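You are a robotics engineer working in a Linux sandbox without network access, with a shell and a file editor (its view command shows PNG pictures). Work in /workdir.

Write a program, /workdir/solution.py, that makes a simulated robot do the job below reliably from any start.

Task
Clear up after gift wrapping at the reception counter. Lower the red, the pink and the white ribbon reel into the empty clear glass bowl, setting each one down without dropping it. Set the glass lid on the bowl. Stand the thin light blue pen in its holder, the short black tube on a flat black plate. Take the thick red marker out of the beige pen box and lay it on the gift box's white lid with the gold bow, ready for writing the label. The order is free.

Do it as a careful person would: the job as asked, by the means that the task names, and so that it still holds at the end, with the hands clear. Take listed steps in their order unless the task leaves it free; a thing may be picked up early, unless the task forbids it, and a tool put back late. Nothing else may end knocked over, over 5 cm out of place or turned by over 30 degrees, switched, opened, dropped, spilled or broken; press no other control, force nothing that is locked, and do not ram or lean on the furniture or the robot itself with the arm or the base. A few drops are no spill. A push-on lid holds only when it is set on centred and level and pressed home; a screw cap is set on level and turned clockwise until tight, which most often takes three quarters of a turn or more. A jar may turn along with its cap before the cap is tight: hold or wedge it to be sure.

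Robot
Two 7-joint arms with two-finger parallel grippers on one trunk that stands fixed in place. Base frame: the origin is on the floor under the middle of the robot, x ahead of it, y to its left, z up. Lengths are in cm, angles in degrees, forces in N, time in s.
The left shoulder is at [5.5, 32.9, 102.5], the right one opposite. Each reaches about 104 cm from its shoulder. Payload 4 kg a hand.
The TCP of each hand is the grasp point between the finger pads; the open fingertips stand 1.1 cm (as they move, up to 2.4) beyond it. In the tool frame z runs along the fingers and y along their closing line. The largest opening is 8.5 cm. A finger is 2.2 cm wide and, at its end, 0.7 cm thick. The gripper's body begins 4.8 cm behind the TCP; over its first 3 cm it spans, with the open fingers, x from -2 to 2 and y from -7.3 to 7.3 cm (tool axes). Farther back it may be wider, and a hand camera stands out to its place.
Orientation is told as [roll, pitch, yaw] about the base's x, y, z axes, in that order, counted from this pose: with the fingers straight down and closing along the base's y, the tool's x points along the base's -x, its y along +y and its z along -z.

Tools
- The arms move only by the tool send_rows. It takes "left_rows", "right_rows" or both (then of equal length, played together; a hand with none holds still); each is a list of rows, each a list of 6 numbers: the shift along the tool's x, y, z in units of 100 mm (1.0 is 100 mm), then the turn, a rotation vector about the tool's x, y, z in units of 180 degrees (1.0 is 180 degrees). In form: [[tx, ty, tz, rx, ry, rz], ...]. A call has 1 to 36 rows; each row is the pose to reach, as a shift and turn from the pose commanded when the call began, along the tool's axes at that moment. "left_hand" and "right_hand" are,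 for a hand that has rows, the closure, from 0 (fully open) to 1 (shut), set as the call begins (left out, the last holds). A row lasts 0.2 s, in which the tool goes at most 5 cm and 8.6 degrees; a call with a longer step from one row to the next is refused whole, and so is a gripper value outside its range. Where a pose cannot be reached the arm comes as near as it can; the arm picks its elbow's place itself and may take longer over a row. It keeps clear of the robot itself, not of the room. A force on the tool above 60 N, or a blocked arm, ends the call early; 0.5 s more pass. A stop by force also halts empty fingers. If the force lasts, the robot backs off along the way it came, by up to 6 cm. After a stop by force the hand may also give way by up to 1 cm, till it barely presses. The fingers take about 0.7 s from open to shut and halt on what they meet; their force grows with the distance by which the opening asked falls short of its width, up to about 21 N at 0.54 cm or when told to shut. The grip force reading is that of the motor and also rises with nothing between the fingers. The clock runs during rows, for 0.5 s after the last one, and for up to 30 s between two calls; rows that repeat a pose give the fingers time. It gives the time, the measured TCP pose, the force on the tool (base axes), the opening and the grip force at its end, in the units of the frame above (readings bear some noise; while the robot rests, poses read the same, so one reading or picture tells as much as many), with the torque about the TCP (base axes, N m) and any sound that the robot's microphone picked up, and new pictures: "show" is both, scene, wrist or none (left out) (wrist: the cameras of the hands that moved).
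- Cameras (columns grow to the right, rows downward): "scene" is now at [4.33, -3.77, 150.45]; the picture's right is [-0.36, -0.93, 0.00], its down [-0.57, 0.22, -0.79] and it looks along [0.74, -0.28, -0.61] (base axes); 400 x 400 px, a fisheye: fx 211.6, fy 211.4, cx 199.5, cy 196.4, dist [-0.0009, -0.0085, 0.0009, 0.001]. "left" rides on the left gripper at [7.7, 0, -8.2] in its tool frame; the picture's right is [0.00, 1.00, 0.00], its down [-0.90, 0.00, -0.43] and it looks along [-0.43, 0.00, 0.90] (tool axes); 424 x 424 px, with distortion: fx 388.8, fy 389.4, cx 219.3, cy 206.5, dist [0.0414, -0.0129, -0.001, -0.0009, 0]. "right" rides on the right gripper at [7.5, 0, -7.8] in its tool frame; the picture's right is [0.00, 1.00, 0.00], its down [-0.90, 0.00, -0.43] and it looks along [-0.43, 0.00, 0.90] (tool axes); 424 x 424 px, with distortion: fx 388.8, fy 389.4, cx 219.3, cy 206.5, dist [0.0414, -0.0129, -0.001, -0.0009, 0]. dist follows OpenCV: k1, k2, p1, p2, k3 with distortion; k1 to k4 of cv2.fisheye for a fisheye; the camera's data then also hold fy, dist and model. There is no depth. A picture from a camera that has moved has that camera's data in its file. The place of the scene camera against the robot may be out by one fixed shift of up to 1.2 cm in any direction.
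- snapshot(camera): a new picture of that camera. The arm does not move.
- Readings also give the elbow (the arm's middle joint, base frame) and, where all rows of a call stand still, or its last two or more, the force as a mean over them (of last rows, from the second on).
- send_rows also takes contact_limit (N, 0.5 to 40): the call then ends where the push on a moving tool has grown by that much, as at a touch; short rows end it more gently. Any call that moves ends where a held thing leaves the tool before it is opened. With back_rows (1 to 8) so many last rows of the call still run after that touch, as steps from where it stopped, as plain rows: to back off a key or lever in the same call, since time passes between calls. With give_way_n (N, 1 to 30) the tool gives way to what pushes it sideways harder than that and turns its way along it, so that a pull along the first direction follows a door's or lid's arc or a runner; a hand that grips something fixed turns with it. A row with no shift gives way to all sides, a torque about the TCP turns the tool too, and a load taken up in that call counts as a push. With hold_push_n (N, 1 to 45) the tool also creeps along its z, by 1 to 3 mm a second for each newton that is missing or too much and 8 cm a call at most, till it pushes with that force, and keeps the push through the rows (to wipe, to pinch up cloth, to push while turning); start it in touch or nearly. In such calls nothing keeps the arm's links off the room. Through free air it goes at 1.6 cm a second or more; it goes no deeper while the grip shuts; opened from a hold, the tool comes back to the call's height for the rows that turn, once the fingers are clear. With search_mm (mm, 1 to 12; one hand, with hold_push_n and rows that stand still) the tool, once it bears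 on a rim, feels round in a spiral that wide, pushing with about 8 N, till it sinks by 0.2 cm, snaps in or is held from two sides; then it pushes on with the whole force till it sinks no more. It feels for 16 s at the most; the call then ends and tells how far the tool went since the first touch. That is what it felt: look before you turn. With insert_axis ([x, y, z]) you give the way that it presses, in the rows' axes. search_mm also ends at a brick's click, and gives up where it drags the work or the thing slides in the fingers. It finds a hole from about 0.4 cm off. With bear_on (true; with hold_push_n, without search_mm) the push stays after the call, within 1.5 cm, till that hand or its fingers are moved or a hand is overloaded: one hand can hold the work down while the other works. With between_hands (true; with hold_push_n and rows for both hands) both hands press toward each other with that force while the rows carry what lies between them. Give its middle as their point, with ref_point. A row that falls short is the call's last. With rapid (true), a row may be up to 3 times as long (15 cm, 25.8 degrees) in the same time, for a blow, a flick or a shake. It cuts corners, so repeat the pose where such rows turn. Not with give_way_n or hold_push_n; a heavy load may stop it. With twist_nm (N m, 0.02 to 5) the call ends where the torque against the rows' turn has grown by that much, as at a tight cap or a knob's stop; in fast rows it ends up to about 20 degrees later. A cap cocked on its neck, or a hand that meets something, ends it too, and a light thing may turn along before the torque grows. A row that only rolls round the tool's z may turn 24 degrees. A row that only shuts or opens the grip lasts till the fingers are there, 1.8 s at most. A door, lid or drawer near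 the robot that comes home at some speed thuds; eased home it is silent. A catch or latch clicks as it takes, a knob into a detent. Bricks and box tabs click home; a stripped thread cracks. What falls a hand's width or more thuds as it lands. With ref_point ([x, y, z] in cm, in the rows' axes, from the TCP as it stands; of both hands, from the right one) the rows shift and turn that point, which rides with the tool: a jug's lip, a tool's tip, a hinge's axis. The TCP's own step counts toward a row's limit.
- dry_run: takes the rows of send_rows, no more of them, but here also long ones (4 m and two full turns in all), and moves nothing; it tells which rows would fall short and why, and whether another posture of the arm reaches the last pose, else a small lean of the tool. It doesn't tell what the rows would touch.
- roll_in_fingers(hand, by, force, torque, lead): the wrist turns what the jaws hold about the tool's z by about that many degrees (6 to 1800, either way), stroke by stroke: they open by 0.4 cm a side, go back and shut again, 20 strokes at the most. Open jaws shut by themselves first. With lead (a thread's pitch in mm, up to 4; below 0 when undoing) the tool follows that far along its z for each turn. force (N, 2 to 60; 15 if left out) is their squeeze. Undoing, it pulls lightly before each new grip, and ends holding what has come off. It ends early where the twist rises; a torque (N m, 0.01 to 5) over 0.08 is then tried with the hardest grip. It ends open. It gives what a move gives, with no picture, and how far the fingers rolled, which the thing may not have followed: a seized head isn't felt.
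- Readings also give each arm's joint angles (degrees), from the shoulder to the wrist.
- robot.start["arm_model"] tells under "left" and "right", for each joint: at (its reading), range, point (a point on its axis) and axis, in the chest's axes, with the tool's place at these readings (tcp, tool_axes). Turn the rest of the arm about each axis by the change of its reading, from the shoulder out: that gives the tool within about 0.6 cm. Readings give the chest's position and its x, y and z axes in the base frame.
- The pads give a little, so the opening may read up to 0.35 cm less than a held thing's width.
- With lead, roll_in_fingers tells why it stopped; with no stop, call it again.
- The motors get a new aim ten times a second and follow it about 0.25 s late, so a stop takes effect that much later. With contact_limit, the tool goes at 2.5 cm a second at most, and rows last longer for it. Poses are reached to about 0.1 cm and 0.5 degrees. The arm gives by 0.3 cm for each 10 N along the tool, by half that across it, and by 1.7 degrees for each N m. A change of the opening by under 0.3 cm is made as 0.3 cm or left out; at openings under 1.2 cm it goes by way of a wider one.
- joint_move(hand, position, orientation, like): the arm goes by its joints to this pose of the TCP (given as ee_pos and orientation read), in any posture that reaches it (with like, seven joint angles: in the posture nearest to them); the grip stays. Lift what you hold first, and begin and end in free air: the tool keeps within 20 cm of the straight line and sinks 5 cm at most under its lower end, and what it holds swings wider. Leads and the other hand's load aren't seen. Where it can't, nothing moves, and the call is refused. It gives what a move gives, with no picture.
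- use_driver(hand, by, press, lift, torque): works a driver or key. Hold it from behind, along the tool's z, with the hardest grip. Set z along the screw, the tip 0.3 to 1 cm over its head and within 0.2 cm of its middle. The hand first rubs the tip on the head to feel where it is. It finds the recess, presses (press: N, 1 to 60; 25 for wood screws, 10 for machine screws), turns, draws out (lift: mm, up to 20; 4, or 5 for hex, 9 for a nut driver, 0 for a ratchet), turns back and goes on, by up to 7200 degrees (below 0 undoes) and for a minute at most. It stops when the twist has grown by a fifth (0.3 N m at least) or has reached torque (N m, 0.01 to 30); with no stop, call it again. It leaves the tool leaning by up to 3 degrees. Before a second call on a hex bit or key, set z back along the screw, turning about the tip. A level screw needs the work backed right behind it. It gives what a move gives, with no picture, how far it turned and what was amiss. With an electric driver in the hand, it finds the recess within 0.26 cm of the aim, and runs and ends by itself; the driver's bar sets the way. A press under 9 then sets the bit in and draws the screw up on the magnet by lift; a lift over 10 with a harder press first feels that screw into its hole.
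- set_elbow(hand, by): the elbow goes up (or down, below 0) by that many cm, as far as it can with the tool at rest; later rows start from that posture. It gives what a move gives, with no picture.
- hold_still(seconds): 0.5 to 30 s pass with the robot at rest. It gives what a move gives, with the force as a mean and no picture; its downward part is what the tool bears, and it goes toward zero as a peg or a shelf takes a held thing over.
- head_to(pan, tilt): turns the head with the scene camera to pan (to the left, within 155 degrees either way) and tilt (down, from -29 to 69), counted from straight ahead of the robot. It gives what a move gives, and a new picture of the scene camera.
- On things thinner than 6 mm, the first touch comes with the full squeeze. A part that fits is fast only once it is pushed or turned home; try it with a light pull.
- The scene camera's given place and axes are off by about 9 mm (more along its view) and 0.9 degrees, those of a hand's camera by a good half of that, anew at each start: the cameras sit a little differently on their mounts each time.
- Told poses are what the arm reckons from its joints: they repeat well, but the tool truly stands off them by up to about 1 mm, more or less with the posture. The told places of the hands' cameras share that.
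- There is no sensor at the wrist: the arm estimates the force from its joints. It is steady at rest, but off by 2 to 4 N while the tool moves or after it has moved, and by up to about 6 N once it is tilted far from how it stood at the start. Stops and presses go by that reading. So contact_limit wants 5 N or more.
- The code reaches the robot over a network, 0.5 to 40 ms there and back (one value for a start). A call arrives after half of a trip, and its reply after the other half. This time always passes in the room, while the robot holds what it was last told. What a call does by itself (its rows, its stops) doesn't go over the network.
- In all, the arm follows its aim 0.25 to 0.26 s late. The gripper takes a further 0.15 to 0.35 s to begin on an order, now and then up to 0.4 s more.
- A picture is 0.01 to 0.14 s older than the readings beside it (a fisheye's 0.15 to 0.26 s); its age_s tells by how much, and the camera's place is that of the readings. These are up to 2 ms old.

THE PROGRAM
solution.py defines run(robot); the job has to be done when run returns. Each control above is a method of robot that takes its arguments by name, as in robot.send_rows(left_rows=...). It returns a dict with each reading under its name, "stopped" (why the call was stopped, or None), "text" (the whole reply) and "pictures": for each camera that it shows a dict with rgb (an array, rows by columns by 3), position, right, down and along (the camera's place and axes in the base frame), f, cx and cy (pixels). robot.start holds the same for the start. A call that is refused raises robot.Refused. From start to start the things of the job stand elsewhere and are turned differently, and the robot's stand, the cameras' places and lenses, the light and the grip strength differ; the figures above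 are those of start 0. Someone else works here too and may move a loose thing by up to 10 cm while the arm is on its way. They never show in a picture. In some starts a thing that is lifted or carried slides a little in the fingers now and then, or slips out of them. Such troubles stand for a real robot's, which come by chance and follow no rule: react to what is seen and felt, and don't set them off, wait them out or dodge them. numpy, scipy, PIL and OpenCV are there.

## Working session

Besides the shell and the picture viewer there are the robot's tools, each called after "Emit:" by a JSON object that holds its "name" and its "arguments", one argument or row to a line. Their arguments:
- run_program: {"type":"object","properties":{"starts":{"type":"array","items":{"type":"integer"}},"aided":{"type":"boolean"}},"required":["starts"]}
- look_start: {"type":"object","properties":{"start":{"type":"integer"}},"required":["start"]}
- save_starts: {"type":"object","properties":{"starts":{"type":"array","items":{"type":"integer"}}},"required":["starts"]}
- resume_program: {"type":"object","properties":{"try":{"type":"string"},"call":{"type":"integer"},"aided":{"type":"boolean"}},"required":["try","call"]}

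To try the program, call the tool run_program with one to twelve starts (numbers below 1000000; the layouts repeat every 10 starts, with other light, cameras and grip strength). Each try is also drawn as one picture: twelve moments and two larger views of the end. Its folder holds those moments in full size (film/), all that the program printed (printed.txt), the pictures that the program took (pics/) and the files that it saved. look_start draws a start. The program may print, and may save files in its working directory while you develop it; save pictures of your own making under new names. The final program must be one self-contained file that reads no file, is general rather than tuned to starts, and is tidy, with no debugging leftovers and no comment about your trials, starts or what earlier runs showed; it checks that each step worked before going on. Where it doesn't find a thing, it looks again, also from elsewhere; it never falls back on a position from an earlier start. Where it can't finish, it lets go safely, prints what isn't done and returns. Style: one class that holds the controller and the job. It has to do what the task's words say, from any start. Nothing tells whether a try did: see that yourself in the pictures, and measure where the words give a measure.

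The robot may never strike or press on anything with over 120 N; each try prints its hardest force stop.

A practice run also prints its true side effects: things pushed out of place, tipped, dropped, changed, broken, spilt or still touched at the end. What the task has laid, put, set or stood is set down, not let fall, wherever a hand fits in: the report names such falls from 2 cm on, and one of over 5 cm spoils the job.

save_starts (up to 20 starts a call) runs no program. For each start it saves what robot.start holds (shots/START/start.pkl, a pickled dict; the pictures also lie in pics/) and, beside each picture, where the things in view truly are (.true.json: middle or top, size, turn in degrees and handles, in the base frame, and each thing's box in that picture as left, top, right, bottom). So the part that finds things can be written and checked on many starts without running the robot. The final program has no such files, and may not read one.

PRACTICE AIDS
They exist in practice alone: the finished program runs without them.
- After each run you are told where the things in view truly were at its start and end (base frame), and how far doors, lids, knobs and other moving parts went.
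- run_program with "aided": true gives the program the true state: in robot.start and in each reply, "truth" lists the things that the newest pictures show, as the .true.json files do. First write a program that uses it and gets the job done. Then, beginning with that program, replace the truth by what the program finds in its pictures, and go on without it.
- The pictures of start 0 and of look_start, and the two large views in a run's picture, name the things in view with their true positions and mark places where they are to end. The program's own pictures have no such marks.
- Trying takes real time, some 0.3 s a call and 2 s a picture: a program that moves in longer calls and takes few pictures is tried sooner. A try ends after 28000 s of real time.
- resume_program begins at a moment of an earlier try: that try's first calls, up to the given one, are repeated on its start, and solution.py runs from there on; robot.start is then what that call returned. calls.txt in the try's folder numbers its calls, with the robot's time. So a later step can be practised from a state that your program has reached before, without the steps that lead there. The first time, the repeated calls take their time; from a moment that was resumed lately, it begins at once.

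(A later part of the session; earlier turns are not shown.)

```bash
cd /workdir && cat parts/e_plan.py dev/tail.py dev/full.py
```

```text
    # ---------------------------------------------------------------- planning

    def room_at(self, name, poses, ignore=()):
        """The distance that a thing would keep from the others in each of these poses."""
        places, axes = stacked(poses)
        points = places[:, None] + solid_points(name) @ axes.transpose(0, 2, 1)
        return self.distances(points, (name, *ignore)).min(axis=1)

    def resting(self, name, places, floor):
        """Poses of a thing set down at these places, in groups that are the same to the eye."""
        if name in GRIP_PLACES or is_lying(self.things[name]):
            return [[(self.standing(place, floor + radius_of(name))[0], lying_axes(azimuth))]
                    for place in places for azimuth in range(0, 360, 15)]
        return [variants(name, self.standing(place, floor - SOLIDS[name][0][0][1])) for place in places]

    def goals(self, name):
        """The poses in which a thing may end, and how well liked each of them is."""
        place, axes = self.things[SUPPORTS[name]]
        if name == "lid":
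            groups = [variants(name, (place + LID_SEAT * UP, np.eye(3)))]
        elif name == "pen":
            groups = [variants(name, (place + (PEN_LENGTH / 2 - HOLDER_DEPTH) * UP, np.eye(3)))]
        elif name == "marker":
            groups = self.resting(name, [place], GIFT_SIZE[2] + BOW_HEIGHT)
        else:
            spots = np.r_[circle(5.0, 0, 20), circle(3.8, 0, 18), circle(2.5, 0, 12), circle(1.2, 0, 6)]
            groups = self.resting(name, place + spots, BOWL_FLOOR)
        room = self.room_at(name, [group[0] for group in groups], () if name in REELS else (SUPPORTS[name],))
        goals = [(pose, min(like, 1.2)) for group, like in zip(groups, 2 * room - 0.5 if name in REELS else room / 2 - 0.5)
                 if like > 0 for pose in group]
        to_come = sum(not self.is_done(reel) for reel in REELS if reel != name)
        return self.packed(name, goals, to_come) if name in REELS and to_come and goals else goals

    def packed(self, name, goals, to_come):
        """Goals in the bowl, liked no better than the room they leave for the reels still to come."""
        spots, spot_of = np.unique([pose[0][:2] for pose, _ in goals], axis=0, return_inverse=True)
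        spots = np.c_[spots, np.full(len(spots), self.counter + BOWL_FLOOR + REEL_HEIGHT / 2)]
        later = [(pose, 1.0) for spot in spots for pose in variants(name, (spot, np.eye(3)))]
        eases, homes, rooms = [], [], []
        for hand, grasp in product(HANDS, grasps(name, False)[2:16:2]):
            ease = self.put_ease(name, hand, grasp, later)
            good = np.flatnonzero(ease > 0.1)
            if len(good):
                places, axes = self.tool_poses([later[k][0] for k in good], grasp)
                own, room = hand_points(grasp.width + OPEN_TO_LEAVE)
                points = (places[:, None] + own[room < 0.25] @ axes.transpose(0, 2, 1)).reshape(-1, 3)
                fingers = np.array([solid_distance(name, points - spot).reshape(len(good), -1).min(axis=1) for spot in spots])
                eases.append(ease[good])
                homes.append(good * len(spots) // len(later))
                rooms.append(np.minimum(fingers - 0.2, 2 * (cdist(spots, spots[homes[-1]]) - 2 * REEL_RADIUS) - 0.5))
        if not eases:
            return goals
        eases, homes, rooms = np.concatenate(eases), np.concatenate(homes), np.hstack(rooms)
        outlook = np.minimum(eases, rooms)
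        if to_come > 1:
            outlook = np.array([np.minimum(row, np.minimum(row, rooms).max(axis=1)[homes]) for row in outlook])
        outlook = np.maximum(outlook.max(axis=1), 0.01)
        return [(pose, min(like, outlook[spot])) for (pose, like), spot in zip(goals, spot_of.ravel())]

    def spare_places(self, name):
        """Groups of poses on the bare counter where a thing can be left for a while."""
        places = (np.asarray(WHOLE_COUNTER[0]) + square_grid(WHOLE_COUNTER[1], 2.5)).reshape(-1, 2)

        def inside(points):
            return -(points[..., :2] @ self.counter_edges[:, :2].T + self.counter_edges[:, 2]).max(axis=-1)

        places = places[inside(places) > 3.0]
        places = places[self.distances(np.c_[places, np.full(len(places), self.counter + 0.5)], (name,)) > 2.0]
        groups = self.resting(name, places, 0.0)
        if not groups:
            return []
        places, axes = stacked([group[0] for group in groups])
        edge = inside(places[:, None] + solid_points(name) @ axes.transpose(0, 2, 1)).min(axis=1)
        room = np.minimum(self.room_at(name, [group[0] for group in groups]), edge + 0.5)
        return [groups[k] for k in np.argsort(-room)[:400] if room[k] > 1.0]

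    def stopovers(self, name):
        """Poses on the counter from which another grasp takes a thing to its goal, with their likings."""
        groups, goals = self.spare_places(name), self.goals(name)
        if not groups or not goals:
            return []
        poses = [pose for group in groups for pose in group]
        onward = sorted(((self.put_ease(name, hand, grasp, goals).max(), hand, grasp)
                         for hand, grasp in product(HANDS, grasps(name, is_lying(poses[0])))), key=lambda option: -option[0])
        eases = [np.minimum(ease, self.pick_ease(name, hand, grasp, poses)) for ease, hand, grasp in onward[:8]]
        liking = np.max(eases, axis=0).reshape(len(groups), -1).max(axis=1)
        return [(pose, liking[k]) for k in np.argsort(-liking)[:40 * 24 // len(groups[0]) // 4] if liking[k] > 0
                for pose in groups[k]]

    def lift_height(self, name):
        """How far a thing is raised before it is carried off: out of the pen box or the holder, if it is in."""
        place, axes = self.things[name]
        if name not in GRIP_PLACES or is_lying((place, axes)):
            return 1.0 if name in REELS else 2.0
        lowest = place[2] + SOLIDS[name][0][0][1] * abs(axes[2, 2])
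        rims = [self.things[n][0][2] for n in ("pen box", "holder") if n in self.things
                and np.linalg.norm((place - self.things[n][0])[:2]) < (8 if n == "pen box" else 3)]
        return max([2.0] + [rim + 1.5 - lowest for rim in rims])

    @staticmethod
    def tool_poses(poses, grasp):
        places, axes = stacked(poses)
        return places + axes @ grasp.pose[0], axes @ grasp.pose[1]

    def access(self, name, hand, grasp, poses, opening, rise, enough):
        """How well a hand with this grasp comes in, fits and rises, for each pose of the thing."""
        places, axes = self.tool_poses(poses, grasp)
        shifts = (0.0, -STANDOFF * axes[:, :, 2], rise * UP, -STANDOFF / 2 * axes[:, :, 2])
        ease = np.where(np.all([posture(hand, places + shift, axes).reach > 0 for shift in shifts[:3]], axis=0), 2.0, -1.0)
        for shift in shifts:
            keep = ease > 0
            if keep.any():
                ease[keep] = np.minimum(ease[keep], self.ease(hand, (places + shift)[keep], axes[keep], opening,
                                                              enough, ignore=(name,), low=True))
        return ease

    def pick_ease(self, name, hand, grasp, poses, rise=2.0):
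        return self.access(name, hand, grasp, poses, grasp.width + OPEN_TO_TAKE, rise, 1.3)

    def put_ease(self, name, hand, grasp, goals):
        fits = self.access(name, hand, grasp, [pose for pose, _ in goals], grasp.width + OPEN_TO_LEAVE, HOVER[name], 1.0)
        return np.minimum([like for _, like in goals], fits) * (1 + 0.1 * fits.clip(0, 1))

    def plan(self, name):
        """Choose hand, grasp and goal for a thing; the goal is a stopover where no one grasp does it."""
        starts = variants(name, self.things[name], 5)
        picks = []
        for hand, grasp in product(HANDS, grasps(name, is_lying(starts[0]))):
            eases = self.pick_ease(name, hand, grasp, starts, self.lift_height(name))
            if eases.max() > 0:
                picks.append(Item(name=name, hand=hand, pose=grasp.pose, width=grasp.width,
                                  start=starts[np.argmax(eases)], ease=eases.max(), troubled=False))
        picks.sort(key=lambda pick: -pick.ease)
        options = self.options(picks, self.goals(name), True)
        if not options or options[0].ease < 0.25:
            options = sorted(options[:15] + self.options(picks[:12], self.stopovers(name), False), key=lambda o: -o.ease)
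        option = self.deliverable(options)
        if not option:
            raise LookupError(f"no grasp takes the {name} to its place")
        return option

    def options(self, picks, goals, final):
        """The best goals for each of these ways to hold a thing, best first."""
        found = []
        for pick in picks if goals else []:
            eases = self.put_ease(pick.name, pick.hand, pick, goals)
            found += [Item(pick=pick, goal=goals[k][0], final=final, ease=min(pick.ease, eases[k]) + 0.1 * (pick.ease * eases[k]))
                      for k in np.argsort(-eases)[:4] if eases[k] > 0]
        return sorted(found, key=lambda option: -option.ease)

    def deliverable(self, options):
        """The first of the options with a free way to the goal and, for the pen, a sight of it there."""
        for option in options[:40]:
            load, tool = option.pick, compose(option.goal, option.pick.pose)
            hand, gate, over = load.hand, gate_of(tool), shifted(tool, HOVER[load.name] * UP)
            start = self.pose(hand) if self.held else shifted(compose(load.start, load.pose), self.lift_height(load.name) * UP)
            if load.name != "pen":
                if self.passage(hand, gate, over, load.width, load)(gate, over) and self.has_route(hand, start, gate, load.width, load):
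                    return option
            elif self.has_route(hand, start, over, load.width, load):
                with self.supposing({hand: over}):
                    if not option.final or len(self.viewpoints(other(hand), *self.pen_sight())) == 2:
                        return option
        return None

    def is_done(self, name):
        """Whether a thing, as last seen, is where it belongs."""
        if name not in self.things or SUPPORTS[name] not in self.things or (self.held and self.held.name == name):
            return False
        place, axes = compose(inverse(self.things[SUPPORTS[name]]), self.things[name])
        if name == "lid":
            return np.hypot(*place[:2]) < 0.9 and abs(place[2] - LID_SEAT) < 1
        if name == "pen":
            mouth = place - axes[:, 2] * place[2] / max(axes[2, 2], 0.1)
            return axes[2, 2] > 0.95 and np.hypot(*mouth[:2]) < 0.7 and place[2] < PEN_LENGTH / 2 - HOLDER_DEPTH + 1.2
        if name == "marker":
            return box_distance(place[:2], np.array(GIFT_SIZE[:2]) / 2) < -0.5 and 0 < place[2] < 4.6 and abs(axes[2, 2]) < 0.4
        return self.in_bowl(self.things[name][0])



import pickle, time, traceback
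def rr(x, n=1): return np.round(np.asarray(x, float), n).tolist()
class Spy:
    """logs every call (dev only)"""
    def __init__(s, robot):
        s.r = robot; s.start = robot.start; s.Refused = robot.Refused; s.f = open('log.txt', 'w'); s.n = 0; s.truth = {}; s.t0 = time.time()
    def log(s, *a): print(*a, file=s.f, flush=True)
    def __getattr__(s, k):
        def call(**kw):
            r = getattr(s.r, k)(**kw); s.n += 1
            h = kw.get('hand') or kw.get('camera') or ('left' if 'left_rows' in kw else 'right')
            o = {a: (len(b) if isinstance(b, list) else b) for a, b in kw.items()}
            if k != 'snapshot' and h + '_ee_pos' in r:
                s.log(s.n, '%.0f' % r['time'], k, o, r[h + '_ee_pos'], 'F', r[h + '_wrist_force'], 'op', r[h + '_opening'], 'j', rr(r[h + '_joint angles'], 0), (r['stopped'] or '').replace('the force on the tool changed by as much as was asked; the commanded pose now lies on the row\'s line, as far along as the tool got', 'CONTACT'))
                extra = {a: b for a, b in r.items() if not a.startswith(('left_', 'right_', 'chest', 'head')) and a not in ('time', 'text', 'pictures', 'stopped', 'truth')}
                extra = [(a, b) for a, b in extra.items() if 'allow a turn' not in a and 'stopped in' not in a]
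                if extra: s.log('   EXTRA', extra)
            else: s.log(s.n, k, o)
            return r
        return call
class Debug(GiftWrapTidier):
    shots = None
    def log(s, *a): s.robot.log(*a)
    def look(s, hand):
        v = super().look(hand)
        if s.shots is None: s.shots = []
        p = dict(s.reply['pictures'][hand]); p.update(cam=hand, pose=v.tool, opening=v.opening, truth=s.reply.get('truth'), tag=s.robot.n,
            things=dict(s.things), mount=dict(s.mount), counter=s.counter, held=s.held and dict(vars(s.held)))
        s.shots.append(p); s.log('   shot', len(s.shots) - 1)
        return v
    def find(s, views, name, near=WHOLE_COUNTER):
        p = super().find(views, name, near)
        s.log('   find', name, len(views), None if p is None else (rr(p[0], 2), rr(p[1][:, 2], 2)), rr(np.ravel(s.quality.get(name, 0)), 2))
        return p
    def plan(s, name):
        t = time.time(); o = super().plan(name)
        def ats(R):
            z = R[:, 2]; az = azimuth_of(z); t = angle_between(z, -UP); return '(az%.0f t%.0f s%.0f)' % (az, t, azimuth_of(tool_axes(az, t).T @ R[:, 0]))
        p = o.pick
        s.log('PLAN', name, p.hand, 'final' if o.final else 'RELAY', ats(compose(p.start, p.pose)[1]), '->', ats(compose(o.goal, p.pose)[1]), rr(o.goal[0]), 'e %.2f %.2f' % (p.ease, o.ease), '%.0fs' % (time.time() - t))
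        return o
    def touch_down(s, hand, goal):
        t = super().touch_down(hand, goal); s.log('   touch', t and round(t, 2)); return t
    def raise_elbow(s, hand):
        f = lambda: rr(np.linalg.norm(posture(hand, *stacked([s.pose(hand)])).elbow[0] - s.reply[f"{hand}_elbow"]))
        a = f(); super().raise_elbow(hand)
        if a > 7: s.log('   elbow', a, f())
    def sight_pen(s):
        r = super().sight_pen(); s.log('   sight', rr(s.things['pen'][0], 2), rr(s.pen_miss(), 2), 'tilt', rr(angle_between(s.things['pen'][1][:, 2], UP)), [(t['name'], t.get('centre'), t.get('tilt')) for t in s.reply.get('truth') or [] if 'desk pen' in t['name']]); return r
    def recover(s, name):
        s.log('MISHAP', name, traceback.format_exc().strip().split('\n')[-1], [l.split()[-1] for l in traceback.format_exc().split('\n') if ', in ' in l][1:]); super().recover(name)
    def keep(s):
        pickle.dump({k: getattr(s, k) for k in ('things', 'mount', 'counter', 'counter_edges', 'calibrated', 'unsure', 'held')}, open('state_%d.pkl' % s.robot.n, 'wb')); s.log('STATE', s.robot.n)
    def bring(s, name):
        s.keep(); super().bring(name)
    def restore(s, path):
        vars(s).update(pickle.load(open(path, 'rb')))
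    def set_fingers(s, hand, opening):
        super().set_fingers(hand, opening)
        if opening == 0: s.log('   grip', s.opening(hand))
    def save(s):
        pickle.dump(s.shots, open('sv.pkl', 'wb')); s.log('END real %.0fs sim %.0fs calls %d shots %d' % (time.time() - s.robot.t0, s.reply['time'], s.robot.n, len(s.shots or [])))
def run(robot):
    j = Debug(Spy(robot))
    try:
        j.tidy()
    except Exception:
        j.log(traceback.format_exc())
    j.save()
```

```bash
cd /workdir && cat parts/c_vision.py
```

```text
    # ---------------------------------------------------------------- pictures

    def make_view(self, hand, picture, pose, opening):
        """A hand camera's picture with its geometry and colour masks."""
        axes = np.array([picture["right"], picture["down"], picture["along"]], float).T
        rgb = np.asarray(picture["rgb"], np.float32)
        optics = np.r_[picture["f"], picture["fy"], picture["cx"], picture["cy"], picture["dist"][:4]]
        view = Item(hand=hand, rgb=rgb, optics=optics, tool=pose, opening=opening, masks=colour_masks(rgb),
                    told=(np.array(picture["position"], float), Rotation.from_matrix(axes).as_matrix()))
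        self.aim_view(view)
        return view

    def aim_view(self, view):
        """Apply the camera's calibration, and mark the pixels that the fingers leave free."""
        mount = self.mount[view.hand]
        view.eye, view.axes = compose(view.told, (mount[:3], turn(mount[3:], 1)))
        free = np.full(view.rgb.shape[:2], 255, np.uint8)
        tip, half = fingertip(view.opening), view.opening / 2
        for side in (-1, 1):
            for y, z in (((0, 0.9), (0, -3.8)), ((0, 1.6), (-1.2, -3.8)), ((0, 3.2), (-3.6, -5.5))):
                corners = np.array([[x, side * (half + b), tip + c] for x, b, c in product((-1.2, 1.2), y, z)])
                pixels = self.project(view, view.tool[0] + corners @ view.tool[1].T)
                cv2.fillConvexPoly(free, cv2.convexHull(pixels.astype(np.int32)), 0)
        width = 7 if self.calibrated else 41
        free = cv2.erode(free, cv2.getStructuringElement(cv2.MORPH_ELLIPSE, (width, width)))
        free[:2], free[-2:], free[:, :2], free[:, -2:] = 0, 0, 0, 0
        view.free = (free > 0).astype(np.float32)

    @staticmethod
    def project(view, points):
        return lens((points - view.eye) @ view.axes, view.optics)

    @staticmethod
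    def rays(view, pixels):
        fx, fy, cx, cy = view.optics[:4]
        matrix = np.array([[fx, 0, cx], [0, fy, cy], [0, 0, 1]])
        flat = cv2.undistortPoints(np.array(pixels, float).reshape(-1, 1, 2), matrix, view.optics[4:])[:, 0]
        return unit(np.c_[flat, np.ones(len(flat))] @ view.axes.T).reshape(np.shape(pixels)[:-1] + (3,))

    def at_height(self, view, pixels, z):
        rays = self.rays(view, pixels)
        return view.eye + rays * ((z - view.eye[2]) / np.minimum(rays[..., 2:], -0.05))

    def blobs(self, view, colour, height):
        """Patches of a colour, measured in cm as if they lay at this height above the counter."""
        mask = cv2.morphologyEx(view.masks[colour].astype(np.uint8), cv2.MORPH_OPEN, np.ones((3, 3), np.uint8))
        inner = cv2.erode(view.free, np.ones((3, 3), np.uint8))
        found = []
        for contour in cv2.findContours(mask, cv2.RETR_EXTERNAL, cv2.CHAIN_APPROX_NONE)[0]:
            area = cv2.contourArea(contour)
            if area < 60:
                continue
            hull = cv2.convexHull(contour)
            moments = cv2.moments(hull)
            pixel = np.array([moments["m10"], moments["m01"]]) / moments["m00"]
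            point = self.at_height(view, pixel, self.counter + height)
            scale = (point - view.eye) @ view.axes[:, 2] / view.optics[0]
            _, sides, slant = cv2.minAreaRect(hull)
            along = heading(slant + 90 * (sides[1] > sides[0]))[:2]
            found.append(Item(view=view, pixel=pixel, point=point, contour=contour[:, 0].astype(float), along=along,
                              length=(max(sides) + 1) * scale, width=(min(sides) + 1) * scale,
                              solidity=area / moments["m00"], cut=inner[contour[:, 0, 1], contour[:, 0, 0]].min() == 0))
        return found

    @staticmethod
    def agreeing(sightings, tolerance):
        """The largest group of sightings, one to a view, that point at the same place."""
        best, best_rank = [], (0, 0)
        for seed in sightings:
            group = {}
            for sighting in sorted(sightings, key=lambda s: -np.linalg.norm(s.point - seed.point)):
                if np.linalg.norm(sighting.point - seed.point) < tolerance:
                    group[id(sighting.view)] = sighting
            rank = (len(group), -np.std([s.point for s in group.values()], axis=0).sum())
            if rank > best_rank:
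                best, best_rank = list(group.values()), rank
        return best

    def reel_sightings(self, views, name, height=REEL_HEIGHT / 2):
        return [b for view in views for b in self.blobs(view, LOOKS[name].colour, height)
                if not b.cut and 2.3 < b.width < 4.6 and 3.1 < b.length < 5.3 and b.solidity > 0.85]

    def timer_sightings(self, views):
        return [b for view in views for b in self.blobs(view, "red", LOOKS["timer"].rest)
                if not b.cut and 7.6 < b.width and b.length < 10.5 and b.solidity > 0.85]

    def barrel_sightings(self, views):
        return [b for view in views for b in self.blobs(view, "cyan", PEN_RADIUS)
                if not b.cut and 0.6 < b.width < 1.7 and 6.0 < b.length < PEN_BARREL + 2.5]

    # ---------------------------------------------------------------- outlines

    def outline(self, view, name, pose):
        """Points of a thing's outline (in its own axes), their pixels and outward normals."""
        points = LOOKS[name].points
        pixels = self.project(view, pose[0] + points @ pose[1].T)
        hull = cv2.convexHull(pixels.astype(np.float32), returnPoints=False)[:, 0]
        own, normals = [np.zeros((0, 3))], [np.zeros((0, 2))]
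        for a, b in zip(hull, np.roll(hull, -1)):
            side = pixels[b] - pixels[a]
            length = np.linalg.norm(side)
            if length < 0.5 or (name in REELS and points[a, 2] != points[b, 2]):
                continue
            count = int(np.clip(length / 5, 1, 30))
            own.append(points[a] + np.outer((np.arange(count) + 0.5) / count, points[b] - points[a]))
            normals.append(np.tile([side[1] / length, -side[0] / length], (count, 1)))
        own = np.vstack(own)
        return own, self.project(view, pose[0] + own @ pose[1].T), np.vstack(normals)

    def edges(self, view, name, pose, reach):
        """Where the picture shows a thing's outline, up to reach pixels from where pose puts it."""
        own, pixels, normals = self.outline(view, name, pose)
        steps = np.arange(-reach - 1.5, reach + 1.6, 0.5)
        lines = pixels[:, None] + normals[:, None] * steps[:, None]
        seen = sample(view.free, lines[:, len(steps) // 2 - 4:len(steps) // 2 + 5]).min(1) > 0.99 if len(own) else []
        if np.sum(seen) < 3:
            return None
        own, pixels, normals, lines = own[seen], pixels[seen], normals[seen], lines[seen]
        colour = LOOKS[name].colour
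        profile = sample(view.rgb, lines) @ np.float32(CONTRAST[colour])
        inside = sample(view.masks[colour].astype(np.float32), lines - 2 * normals[:, None])
        fall = np.zeros_like(profile)
        fall[:, 2:-2] = profile[:, :-4] + profile[:, 1:-3] - profile[:, 3:-1] - profile[:, 4:]
        rows = np.arange(len(own))
        best = np.argmax((fall * (inside > 0.5) * sample(view.free, lines))[:, 3:-3], axis=1) + 3
        before, top, after = fall[rows, best - 1], fall[rows, best], fall[rows, best + 1]
        good = (top > 30) & (top >= before) & (top >= after) & (inside[rows, best] > 0.5)
        offset = steps[best] + 0.25 * (before - after) / np.minimum(before + after - 2 * top, -1e-6)
        return Item(view=view, name=name, own=own[good], normals=normals[good], offsets=offset[good],
                    pixels=(pixels + normals * offset[:, None])[good], tried=len(own))

    def adjust(self, marks, poses, slack, calibrate=False):
        """Poses that fit the marks best. slack[name] is how far a thing may shift and turn, along
        the base axes or a matrix's columns. With calibrate, the cameras' mounts and the counter's
        height are fitted too."""
        names = list(poses)
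        play = [slack[n] for n in names] + [np.repeat([0.5, 0.8], 3) * calibrate] * 2 + [[2.0 * calibrate]]
        moves = block_diag(*(np.diag(p) if np.ndim(p) == 1 else p for p in play))
        moves = moves[:, moves.any(axis=0)]
        counts = [len(m.own) for m in marks]
        thing = np.repeat([names.index(m.name) for m in marks], counts)
        hand = np.repeat([HANDS.index(m.view.hand) for m in marks], counts)
        eye, axes, optics = (np.repeat(values, counts, axis=0) for values in zip(
            *[(*m.view.told, m.view.optics) for m in marks]))
        weight = np.repeat([min(1.0, np.sqrt(12 / max(n, 1))) for n in counts], counts)
        arms = np.vstack([m.own @ poses[m.name][1].T for m in marks])
        pixels, normals = np.vstack([m.pixels for m in marks]), np.vstack([m.normals for m in marks])
        standing = np.array([[name not in HANDS] for name in names]) * UP
        origins, mounts = np.array([poses[n][0] for n in names]), np.array([self.mount[h] for h in HANDS])

        def unpack(x):
            change, rise = (moves[:-1] @ x).reshape(-1, 6), moves[-1] @ x
            turns = Rotation.from_rotvec(change[:-2, 3:], degrees=True).as_matrix()
            return origins + change[:-2, :3] + rise * standing, turns, mounts + change[-2:], rise

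        def misses(x):
            places, turns, mount, _ = unpack(x)
            world = places[thing] + np.einsum("nij,nj->ni", turns[thing], arms)
            seen = np.einsum("ni,nij->nj", world - eye, axes) - mount[hand, :3]
            seen = np.einsum("ni,nij->nj", seen, Rotation.from_rotvec(mount[:, 3:], degrees=True).as_matrix()[hand])
            return np.sum((lens(seen, optics) - pixels) * normals, axis=1)

        x, trust = np.zeros(moves.shape[1]), np.ones(len(arms))
        for spread in (4.0, 1.5, 0.8):
            x = least_squares(lambda x: np.r_[misses(x) * weight * trust, 0.3 * x], x, method="lm", max_nfev=8 * len(x) + 8).x
            trust = 1 / np.sqrt(1 + (misses(x) / spread) ** 2)
        places, turns, mount, rise = unpack(x)
        if calibrate:
            self.mount, self.counter = dict(zip(HANDS, mount)), self.counter + rise
            for view in {id(m.view): m.view for m in marks}.values():
                self.aim_view(view)
        return {n: (places[i], turns[i] @ poses[n][1]) for i, n in enumerate(names)}

    def fit(self, views, name, pose, slack, reaches=(8, 4, 2)):
        """Fit a thing's outline in the views. Gives its pose and the share of the outline found."""
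        for reach in reaches:
            marks = [m for m in (self.edges(view, name, pose, reach) for view in views) if m]
            if sum(len(m.own) for m in marks) < 8:
                return pose, 0.0
            pose = self.adjust(marks, {name: pose}, {name: slack})[name]
        marks = [m for m in (self.edges(view, name, pose, 2) for view in views) if m]
        return pose, sum(np.sum(np.abs(m.offsets) < 1.5) for m in marks) / max(1, sum(m.tried for m in marks))

    def calibrate_roughly(self, views):
        """Fit the cameras' mounts to the middles of the round, brightly coloured things."""
        groups = {name: self.agreeing(self.reel_sightings(views, name), 3.0) for name in REELS}
        groups["timer"] = self.agreeing(self.timer_sightings(views), 3.0)
        groups["pen"] = self.agreeing(self.barrel_sightings(views), 3.0)
        groups = {name: group for name, group in groups.items() if len(group) > 1}
        marks = [Item(view=s.view, name=name, own=np.zeros((2, 3)), pixels=np.tile(s.pixel, (2, 1)), normals=np.eye(2))
                 for name, group in groups.items() for s in group]
        if len(marks) < 8:
            return False
        poses = {name: (np.mean([s.point for s in group], axis=0), np.eye(3)) for name, group in groups.items()}
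        self.calibrated = True
        self.adjust(marks, poses, dict.fromkeys(poses, [5, 5, 0.05, 0, 0, 0]), calibrate=True)
        for view in views:
            self.aim_view(view)
        return True

    def pad_edges(self, views, reach):
        """Edges of the open finger pads, found in the mean of one hand's views."""
        view = views[0]
        image = np.log(np.mean([v.rgb for v in views], axis=(0, 3)) + 20)
        steps = np.arange(-reach, reach + 0.1, 0.5)
        marks = []
        for side, (start, end, dark) in product(((1, 1, 1), (1, -1, 1)), PAD_EDGES):
            own = np.linspace(start, end, 6) * side
            pixels, darker = (self.project(view, view.tool[0] + p @ view.tool[1].T)
                              for p in (own, own + 0.1 * np.multiply(dark, side)))
            normal = unit(pixels[-1] - pixels[0])[::-1] * [1, -1]
            normal *= np.sign(normal @ (darker[0] - pixels[0]))
            lines = pixels[:, None] + normal * steps[:, None]
            inside = np.all((lines > 1) & (lines < np.subtract(image.shape[::-1], 2)), axis=(1, 2))
            if inside.sum() < 3:
                continue
            fall = -np.gradient(np.convolve(sample(image, lines[inside]).mean(0), [0.25, 0.5, 0.25], "valid"))
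            k = np.argmax(fall[1:-1]) + 1
            if fall[k] > 0.02:
                part = 0.25 * (fall[k - 1] - fall[k + 1]) / min(fall[k - 1] + fall[k + 1] - 2 * fall[k], -1e-9)
                offset = steps[k + 1] + np.clip(part, -0.5, 0.5)
                marks.append(Item(view=view, name=view.hand, own=own[inside], pixels=pixels[inside] + offset * normal,
                                  normals=np.tile(normal, (inside.sum(), 1)), offsets=np.full(inside.sum(), offset)))
        return marks

    def calibrate(self, views):
        """Fit mounts, counter and things together to the things' outlines and the finger pads."""
        poses = {name: pose for name, pose in self.things.items() if name in LOOKS}
        slack = {name: [1, 1, 0.3 if name == "timer" else 0.03, 0, 0, 3 * (name in ("pen", "gift box", "pen box"))]
                 for name in poses}
        by_hand = {hand: [v for v in views if v.hand == hand] for hand in HANDS}
        for hand in HANDS:
            poses[hand], slack[hand] = by_hand[hand][0].tool, [0] * 6
        for reach, pad_reach in ((4, 14), (3, 5), (2, 4)):
            marks = [m for m in (self.edges(v, n, poses[n], reach) for v in views for n in poses if n in LOOKS) if m]
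            marks += [m for hand in HANDS for m in self.pad_edges(by_hand[hand], pad_reach)]
            poses = self.adjust(marks, poses, slack, calibrate=True)
        self.things.update({name: pose for name, pose in poses.items() if name in LOOKS})
```

```bash
cd /workdir && cat parts/d_find.py
```

```text
    # ---------------------------------------------------------------- finding things

    def plan_view(self, views, height, near, cell, colour=None):
        """The views laid over each other on a level plane at this height above the counter.
        near is (middle, half sides). Gives the cells' places, edges and share of a colour."""
        places = np.asarray(near[0])[:2] + square_grid(near[1], cell)
        points = np.dstack([places, np.full(places.shape[:2], self.counter + height)])
        seen, edges, share = np.full(places.shape[:2], 0.5), 0j, 0.0
        for view in views:
            pixels = self.project(view, points)
            free = cv2.erode(sample(view.free, pixels), np.ones((3, 3), np.uint8))
            pixel_size = np.linalg.norm(view.eye - points.mean(axis=(0, 1))) / view.optics[0]
            grey = cv2.GaussianBlur(view.rgb.mean(axis=2), (0, 0), max(0.7, 0.5 * cell / pixel_size))
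            size, direction = edge_field(sample(np.log(grey + 15), pixels))
            seen, edges = seen + free, edges + free * direction * np.tanh(size / cell / 0.45)
            if colour:
                share = share + free * sample(view.masks[colour].astype(np.float32), pixels)
        return Item(places=places, edges=edges / seen, share=share / seen, seen=seen - 0.5, cover=1 - 0.5 / seen)

    def standing(self, place, height=0.0, yaw=0.0):
        return np.array([place[0], place[1], self.counter + height]), turn(UP, yaw)

    @staticmethod
    def widened(near, by):
        return near[0], np.add(near[1], by)

    @staticmethod
    def peak_within(score, places, near):
        return peak(np.where(within(places, near), score, -1), places)

    def find_rectangle(self, views, size, near, cell, colour, weight, yaws):
        """Middle, yaw and score of a box's top, by its edges and its colour or else its foot."""
        radius = np.hypot(*size[:2]) / 2 + 1
        plan = self.plan_view(views, size[2], self.widened(near, radius), cell, colour)
        if not colour:
            plan.edges += self.plan_view(views, 0.0, self.widened(near, radius), cell).edges
        grid = square_grid(radius, cell)
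        best = (None, 0.0, -1.0)
        for yaw in yaws:
            distance = box_distance(grid @ turn(UP, yaw)[:2, :2], np.array(size[:2]) / 2)
            score = seen_share(plan, plan.edges, outline_template(distance, cell))
            if colour:
                score += weight * seen_share(plan, plan.share, (distance < -0.5) / np.sum(distance < -0.5))
            place, value = self.peak_within(score, plan.places, near)
            if value > best[2]:
                best = (place, yaw, value)
        return best

    def find_box(self, views, name, near):
        """A box or the folder; the gift box is first tried where it was."""
        if name == "gift box" and self.last_place(name, near):
            pose, share = self.fit(views, name, self.things[name], [0.5, 0.5, 0, 0, 0, 1.5], (6, 4, 2))
            self.quality[name] = -share
            if share > 0.55:
                return pose
        size, colour, weight, least = {"gift box": (GIFT_SIZE, "pale", 0.5, 0.5),
                                       "pen box": (PEN_BOX_SIZE, None, 0.0, 0.3),
                                       "folder": (FOLDER_SIZE, "plain", 0.4, 0.3)}[name]
        place, yaw, _ = self.find_rectangle(views, size, near, 0.5, colour, weight, np.arange(-90, 90, 2.5))
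        place, yaw, score = self.find_rectangle(views, size, (place, 1.5), 0.2, colour, weight, yaw + np.arange(-3, 3.1, 0.5))
        self.quality[name] = score
        pose = self.standing(place, size[2], yaw - 180 * (heading(yaw + 90) @ [*place, 0] < 0))
        if score < least:
            return None
        return self.fit(views, name, pose, [1, 1, 0, 0, 0, 3], (4, 2))[0] if name in LOOKS else pose

    def fluted(self, views, rings, place, cell=0.08):
        """Middle and score of fluted glass close to place; rings lists the radii of its edges by height."""
        plans = {height: self.plan_view(views, height, (place, GLASS_OUTSIDE + 2), cell) for height in rings}
        grid = square_grid(GLASS_OUTSIDE + 1, cell)
        distance, angle = np.linalg.norm(grid, axis=-1), np.degrees(np.arctan2(grid[..., 1], grid[..., 0]))
        found = []
        for phase in np.linspace(0, FLUTE_PERIOD, 8, endpoint=False):
            ridge = np.maximum(1 - np.abs((angle + phase) % FLUTE_PERIOD - FLUTE_PERIOD / 2) / FLUTE_WIDTH, 0)
            score, seen = 0.0, 0.15
            for height, plan in plans.items():
                template = sum(outline_template(distance - radius - FLUTE_DEPTH * ridge, 0.1) for radius in rings[height])
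                score, seen = score + correlate(plan.edges, template), seen + correlate(plan.cover, np.abs(template))
            found.append(self.peak_within(score / seen, plan.places, (place, 0.9)))
        return max(found, key=lambda middle_and_score: middle_and_score[1])

    def find_bowl(self, views, near, cell=0.25):
        plan = self.plan_view(views, BOWL_HEIGHT, self.widened(near, BOWL_RADIUS + 1), cell)
        distance = np.linalg.norm(square_grid(BOWL_RADIUS + 1, cell), axis=-1)
        rough = correlate(plan.edges, outline_template(distance - (GLASS_INSIDE + GLASS_OUTSIDE + FLUTE_DEPTH) / 2, 0.3))
        rings = {BOWL_HEIGHT: (GLASS_INSIDE, GLASS_OUTSIDE), BOWL_FLOOR: (GLASS_INSIDE,)}
        place, score = self.best_fluted(views, "bowl", rings, rough, plan.places, near)
        self.quality["bowl"] = score
        return self.standing(place) if score > 0.23 else None

    def best_fluted(self, views, name, rings, rough, places, near):
        """The best fluted outline: where the thing was, or at the highest peaks of a rough score."""
        guesses = self.last_place(name, near)
        for _ in range(3):
            guesses.append(self.peak_within(rough, places, near)[0])
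            rough = np.where(within(places, (guesses[-1], 1.2)), -1, rough)
        return max((self.fluted(views, rings, place) for place in guesses), key=lambda middle_and_score: middle_and_score[1])

    def lid_top(self, views, near, height, cell):
        """A map of how well the ribs and the knob of a level lid at this height show, and its places."""
        apex, knob = (self.plan_view(views, height + h, self.widened(near, LID_RADIUS + 1), cell)
                      for h in (LID_APEX, KNOB_HEIGHT + 0.3))
        distance = np.linalg.norm(square_grid(LID_RADIUS + 1, cell), axis=-1)
        ribs = ((distance > 2.0) & (distance < 7.0)) / np.maximum(distance, 1)
        return (seen_share(apex, apex.edges, -ribs / ribs.sum() * edge_field(distance)[1])
                + seen_share(knob, knob.edges, outline_template(distance - KNOB_RADIUS, max(cell, 0.1)))), apex.places

    def find_lid(self, views, near, cell=0.25):
        """The lid: on the bowl by its knob and ribs, on the counter also by its fluted rim."""
        bowl = self.things["bowl"][0] if "bowl" in self.things else np.zeros(3)
        rim = self.plan_view(views, LID_EDGE, self.widened(near, LID_RADIUS + 1), cell)
        distance = np.linalg.norm(square_grid(LID_RADIUS + 1, cell), axis=-1)
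        by_rim = seen_share(rim, rim.edges, outline_template(distance - LID_RADIUS, 0.3))
        by_top = self.lid_top(views, near, 0.0, cell)[0]
        rough = np.where(within(rim.places, (bowl, BOWL_RADIUS)), -1, np.minimum(by_rim, by_top) + 0.3 * (by_rim + by_top))
        place, score = self.best_fluted(views, "lid", {LID_EDGE: (GLASS_OUTSIDE,)}, rough, rim.places, near)
        self.quality["lid"] = [score]
        if score > 0.21 and np.linalg.norm(place - bowl[:2]) > BOWL_RADIUS:
            return self.standing(place)
        if not within(bowl, self.widened(near, 3.0)):
            return None
        place, score = self.peak_within(*self.lid_top(views, (bowl, 1.5), LID_SEAT, 0.08), (bowl, 1.5))
        self.quality["lid"] += [score]
        return self.standing(place, LID_SEAT) if score > 0.22 else None

    def find_holder(self, views, near):
        """The holder, by the bright ring on its tube and then the edges of its plate."""
        cell = 0.15
        plan = self.plan_view(views, HOLDER_HEIGHT, self.widened(near, 2), cell, "shiny")
        distance = np.linalg.norm(square_grid(2, cell), axis=-1)
        ring, outside = np.abs(distance - 0.8) < 0.18, np.abs(distance - 1.55) < 0.25
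        score = (correlate(plan.edges, outline_template(distance - RING_RADIUS, 0.12))
                 + correlate(plan.share, ring / ring.sum() - outside / outside.sum()))
        place, value = self.peak_within(score, plan.places, near)
        pose, share = self.fit(views, "holder", self.standing(place, HOLDER_HEIGHT), [1, 1, 0, 0, 0, 0], (3, 2))
        self.quality["holder"] = (value, share)
        if value < 0.5 or share < 0.4:
            return None
        yaw = self.find_rectangle(views, HOLDER_PLATE, (pose[0], 0.2), 0.12, None, 0, np.arange(-90, 90, 6.0))[1]
        return pose[0], turn(UP, yaw)

    def in_bowl(self, place):
        return "bowl" in self.things and np.linalg.norm((place - self.things["bowl"][0])[:2]) < BOWL_INSIDE - 1

    def fit_reel(self, views, name, place):
        """Pose and share of the outline of a reel that stands, or lies on its side, about this place."""
        floor = BOWL_FLOOR * self.in_bowl(place)
        pose, share = self.fit(views, name, self.standing(place, floor + REEL_HEIGHT / 2), [1, 1, 0, 0, 0, 0], (7, 4, 2))
        for azimuth in range(0, 180, 30) if share < 0.6 else ():
            start = self.standing(place, floor + REEL_RADIUS)[0], lying_axes(azimuth)
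            lying, lying_share = self.fit(views, name, start, [1, 1, 0, 0, 0, 15], (4, 2))
            if lying_share - 0.1 > share:
                pose, share = lying, lying_share - 0.1
        return pose, share

    def find_reel(self, views, name, near):
        """A reel on the counter or in the bowl: where it was, or where patches of its colour agree."""
        guesses = [(place, [v for v in views if self.shows(v, place, name)]) for place in self.last_place(name, near)]
        sightings = [s for s in self.reel_sightings(views, name) if within(s.point, near)]
        while sightings and len(guesses) < 5:
            group = self.agreeing(sightings, 1.2)
            sightings = [s for s in sightings if not any(s is member for member in group)]
            height = self.counter + BOWL_FLOOR * self.in_bowl(group[0].point) + REEL_HEIGHT / 2
            guesses.append((np.mean([self.at_height(s.view, s.pixel, height) for s in group], axis=0), [s.view for s in group]))
        best, best_score = None, 0.5
        for place, seen in guesses:
            pose, share = self.fit_reel(seen, name, place)
            score = share * self.colour_share(views, name, pose) + 0.1 * min(len(seen), 3) - 0.1
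            if score > best_score:
                best, best_score = pose, score
        self.quality[name] = best_score
        return best

    def last_place(self, name, near):
        """The place where a thing was, as a list of guesses, if it is in the area near."""
        return [self.things[name][0]] if name in self.things and within(self.things[name][0], near) else []

    def shows(self, view, point, name):
        """Whether a point of a thing lies in a view, hidden neither by the fingers nor by other things."""
        return sample(view.free, self.project(view, point[None]))[0] > 0.9 and self.in_sight(view.eye, point, name)

    def colour_share(self, views, name, pose):
        """The share of the views that show a thing's colour near its upper end; for the pen, which
        may be in the fingers, wherever most of them do."""
        along = LOOKS[name].points[0, 2] - np.arange(1.3, PEN_BARREL if name == "pen" else 2.0, 3.0)
        hits = [[sample(np.float32(view.masks[LOOKS[name].colour]), self.project(view, point + circle(0.3, 0, 4))).max()
                 for view in views if self.shows(view, point, name)] for point in pose[0] + np.outer(along, pose[1][:, 2])]
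        return np.mean(max(hits, key=sum) or [0.0])

    def find_timer(self, views, near):
        group = self.agreeing([s for s in self.timer_sightings(views) if within(s.point, near)], 1.5)
        if not group:
            return None
        return self.fit(views, "timer", (np.mean([s.point for s in group], axis=0), np.eye(3)), [1, 1, 0.3, 0, 0, 0])[0]

    def rod_guesses(self, views, name):
        """Upper ends and directions of a pen's barrel or a marker, from its coloured patches: standing
        or lying on the counter under one patch, or where the planes through two patches meet."""
        radius = radius_of(name)
        patches = [b for view in views for b in self.blobs(view, LOOKS[name].colour, radius)
                   if b.width < 6 * radius and b.solidity > 0.6]
        guesses = []
        for blob in patches if name != "pen" else ():
            rim = self.at_height(blob.view, blob.contour, self.counter + LOOKS[name].rest + MARKER_LENGTH / 2)
            out = unit((blob.point - blob.view.eye) * [1, 1, 0])
            guesses.append((rim[np.argmax(rim @ out)] - radius * out, UP))
        patches = [b for b in patches if b.length > 1.4 * b.width]
        for blob in patches:
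            reach = (blob.contour - blob.pixel) @ blob.along
            blob.ends = blob.pixel + np.outer([reach.min(), reach.max()], blob.along)
            blob.rays = self.rays(blob.view, blob.ends)
            blob.normal = unit(np.cross(*blob.rays))
            blob.girth = blob.width / np.linalg.norm(blob.point - blob.view.eye)
            first, last = self.at_height(blob.view, blob.ends, self.counter + radius)
            if np.linalg.norm(last - first) > 8 and blob.width < 3.2 * radius:
                guesses += [(first, unit(first - last)), (last, unit(last - first))]
        for a, b in combinations(patches, 2):
            if a.view is b.view or np.linalg.norm(np.cross(a.normal, b.normal)) < 0.2:
                continue
            axis = unit(np.cross(a.normal, b.normal))
            axis *= np.sign(axis[2])
            ends = [max((p.view.eye + ray * ((q.view.eye - p.view.eye) @ q.normal / (ray @ q.normal)) for ray in p.rays),
                        key=axis.dot) for p, q in ((a, b), (b, a))]
            widths = [p.girth * np.linalg.norm(end - p.view.eye) for p, end in zip((a, b), ends)]
            end = np.mean(ends, axis=0)
            if np.linalg.norm(ends[0] - ends[1]) < 2.5 and 0 < end[2] - self.counter < 21 and max(widths) < 3.6 * radius:
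                guesses.append((end - 0.5 * radius * axis, axis))
        return guesses

    def unexplained(self, view, name):
        """Where a view shows a thing's colour, apart from on the other known things of that colour."""
        mask = view.masks[LOOKS[name].colour] * view.free
        for each, (place, axes) in self.things.items():
            if each != name and each in LOOKS and LOOKS[each].colour == LOOKS[name].colour:
                pixels = self.project(view, place + 1.1 * LOOKS[each].points @ axes.T)
                cv2.fillConvexPoly(mask, cv2.convexHull(pixels.astype(np.int32)), 0)
        return mask

    def find_rod(self, views, name, near):
        """The pen or a marker, standing, leaning or lying: where it was, or as its patches suggest."""
        def support(pose):
            return self.rod_support(views, name, pose) if self.colour_share(views, name, pose) > 0.55 else 0.0

        for view in views:
            view.stripes = self.unexplained(view, name)
        half = SOLIDS[name][0][1][1]
        guesses = [(end - half * axis, shortest_turn(UP, axis)) for end, axis in self.rod_guesses(views, name)]
        guesses = sorted((guess for guess in guesses if within(guess[0], near)), key=support, reverse=True)
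        pose = max((self.fit_rod(views, name, guess) for guess in guesses[:4]), key=support, default=None)
        if self.last_place(name, near):
            kept = self.fit_rod(views, name, self.things[name])
            if pose is None or support(kept) > 0.85 * support(pose):
                pose = kept
        self.quality[name] = (len(guesses), support(pose) if pose else 0)
        if pose is None or support(pose) < 2:
            return None
        if name == "pen" and abs(pose[1][2, 2]) < 0.7:
            flipped = pose[0] + (PEN_LENGTH - PEN_BARREL) * pose[1][:, 2], pose[1] @ turn([1, 0, 0], 180)
            pose = max((pose, flipped), key=lambda p: self.tip_contrast(views, p))
        return pose

    def lies_flat(self, name, pose):
        """Whether a round thing lies on its side on the counter."""
        return abs(pose[1][2, 2]) < 0.12 and pose[0][2] - self.counter < radius_of(name) + 0.5

    def fit_rod(self, views, name, pose):
        """Fit a rod from a guess; one that lies on the counter or stands upright stays exactly so."""
        slack = [1, 1, 1, 4, 4, 0]
        if self.lies_flat(name, pose):
            pose, slack = (self.standing(pose[0], radius_of(name))[0], lying_axes(azimuth_of(pose[1][:, 2]))), [1, 1, 0, 0, 0, 3]
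        elif name != "pen" and pose[1][2, 2] > 0.997 and abs(pose[0][2] - self.counter - LOOKS[name].rest) < 0.7:
            pose, slack = self.standing(pose[0] + 6 * pose[1][:, 2], LOOKS[name].rest), [1, 1, 0.05, 0, 0, 0]
        elif pose[1][2, 2] < 0.7:
            slack = [1, 1, 1, 4, 4, 4]
        return self.fit(views, name, pose, slack, (9, 4, 2))[0]

    def rod_support(self, views, name, pose):
        """The length of a rod that the views show as a stripe of its colour, less any beyond its upper end."""
        top, bottom = LOOKS[name].points[[0, -1], 2]
        along = np.r_[top + 1.6, top + 2.2, np.arange(top - 0.3, bottom, -0.5)]
        weights = np.r_[-2.0, -2.0, np.full(len(along) - 2, 0.5)]
        total = 0.0
        for view in views:
            aside = np.outer([-1.7, 0, 1.7], radius_of(name) * unit(np.cross(pose[1][:, 2], pose[0] - view.eye)))
            pixels = self.project(view, pose[0] + np.outer(along, pose[1][:, 2]) + aside[:, None])
            left, middle, right = sample(view.stripes, pixels)
            total += weights @ (middle * (1 - left * right))
        return total

    def tip_contrast(self, views, pose):
        """How strongly lengthwise edges show where this pose of the pen puts its dark tip."""
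        along = np.linspace(0.6, PEN_LENGTH - PEN_BARREL - 0.8, 16) - PEN_LENGTH / 2
        values = []
        for view in views:
            across = unit(np.cross(pose[1][:, 2], pose[0] - view.eye))
            pixels = self.project(view, pose[0] + along[:, None, None] * pose[1][:, 2] + np.arange(-0.7, 0.71, 0.1)[:, None] * across)
            if sample(view.free, pixels).min() > 0.9:
                profile = np.median(np.log(sample(view.rgb, pixels).mean(axis=2) + 15), axis=0)
                values.append(np.abs(np.diff(profile, 2)).sum())
        return np.median(values) if values else 0.0

    def find_counter(self, views):
        """The dark, bare part of the counter's top in front of and between the things on it."""
        plan = self.plan_view(views, 0.0, WHOLE_COUNTER, 1.0, "dark")
        stands = np.array([self.things[n][0][:2] for n in self.things if n != "folder"])
        bare = (plan.share * (plan.seen + 0.5) > 0.8 * plan.seen) & (plan.seen > 2.5)
        bare &= (plan.places[..., 0] < stands[:, 0].max() - 4) & (np.abs(plan.places[..., 1] - WHOLE_COUNTER[0][1]) < 35)
        labels = cv2.connectedComponents(cv2.morphologyEx(np.uint8(bare), cv2.MORPH_OPEN, np.ones((3, 3), np.uint8)))[1]
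        largest = np.argmax(np.bincount(labels.ravel(), minlength=2)[1:]) + 1
        self.counter_edges = ConvexHull(np.r_[plan.places[labels == largest], stands]).equations

    def in_sight(self, eye, point, name, margin=0.1):
        """Whether the line from a point of a thing to an eye keeps clear of the other opaque things."""
        line = np.linspace(point, eye, 40)[1:]
        needed = np.minimum(margin, 0.12 * np.linalg.norm(line - point, axis=1))
        return np.all(self.distances(line, ignore=(name, "bowl", "lid")) > needed)

    def find(self, views, name, near=WHOLE_COUNTER):
        """The pose of a thing as the views show it, or None."""
        if name in REELS:
            return self.find_reel(views, name, near)
        if name in ("pen", "marker", "blue marker"):
            return self.find_rod(views, name, near)
        if name == "pen box" and near is WHOLE_COUNTER:
            markers = [self.things[n][0] for n in ("marker", "blue marker") if n in self.things and self.things[n][1][2, 2] > 0.7]
            return self.find_box(views, name, (markers[-1], 6.0)) if markers else None
        finders = {"timer": self.find_timer, "holder": self.find_holder, "bowl": self.find_bowl, "lid": self.find_lid}
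        return finders[name](views, near) if name in finders else self.find_box(views, name, near)
```

```bash
cd /workdir && ls runs | tail -20; cat dev/lg.sh; grep -n "PLAN\|STATE" runs/014_start44/log.txt
```

```text
006_start20
007_start20
007_start28
008_start20
009_start20
010_start20
011_start20
012_start20
013_start31
013_start34
013_start35
013_start38
014_start40
014_start42
014_start43
014_start44
014_start46
014_start47
014_start48
014_start49
#!/bin/bash
# brief log: lg.sh DIR [from-pattern] [to-pattern] ; shot numbers are put before each find
python3 - "$@" <<'EOT'
import sys,re
L=open(sys.argv[1]+'/log.txt').read().split('\n'); on=False; shot=0; out=[]
a=sys.argv[2] if len(sys.argv)>2 else 'STATE'; b=sys.argv[3] if len(sys.argv)>3 else 'zzzz'
for l in L:
    m=re.match(r'   shot (\d+)',l)
    if m: shot=int(m[1]); continue
    if not on and re.search(a,l): on=True
    elif on and re.search(b,l): break
    if not on or not l: continue
    if re.match(r'\d+ (snapshot|\d+ set_elbow)',l) or re.match(r'\d+ \d+ (send_rows|joint_move).*\] $',l) or l.endswith('CONTACT') and "'contact_limit': 6" in l: continue
    if re.match(r'   find \D+ (13|26|39|1[0-9]|2[0-9]|3[0-9]) \(',l): continue
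    l=l.replace('[0.0, 0.0, 1.0]','up').replace('   find','  #%d'%shot).replace(', ',',')
    l=re.sub(r"\[\('desk pen.*",lambda m:re.sub(r"'desk pen ?","",m[0]),l)
    out.append(l[:170])
print('\n'.join(out))
EOT
59:STATE 32
60:PLAN red reel right final (az0 t25 s0) -> (az0 t25 s0) [76.8, -12.0, 101.9] e 1.23 0.42 5s
84:STATE 47
85:PLAN pink reel right final (az-35 t35 s-0) -> (az-30 t35 s-0) [79.6, -14.9, 101.9] e 1.23 0.55 4s
110:STATE 63
111:PLAN white reel left RELAY (az35 t45 s-0) -> (az15 t45 s0) [68.0, 22.5, 101.4] e 0.11 0.12 3s
133:PLAN white reel right final (az40 t35 s0) -> (az60 t35 s0) [78.5, -7.9, 101.9] e 0.92 0.54 1s
161:STATE 96
162:PLAN marker right final (az20 t55 s-0) -> (az45 t35 s-180) [68.3, -46.3, 109.0] e 0.71 0.78 0s
193:STATE 116
194:PLAN pen left final (az-90 t20 s180) -> (az-60 t70 s-0) [78.5, -26.5, 110.0] e 0.38 0.41 1s
272:STATE 164
273:PLAN lid right final (az15 t45 s0) -> (az0 t45 s0) [75.5, -11.9, 107.6] e 1.30 1.47 1s
```

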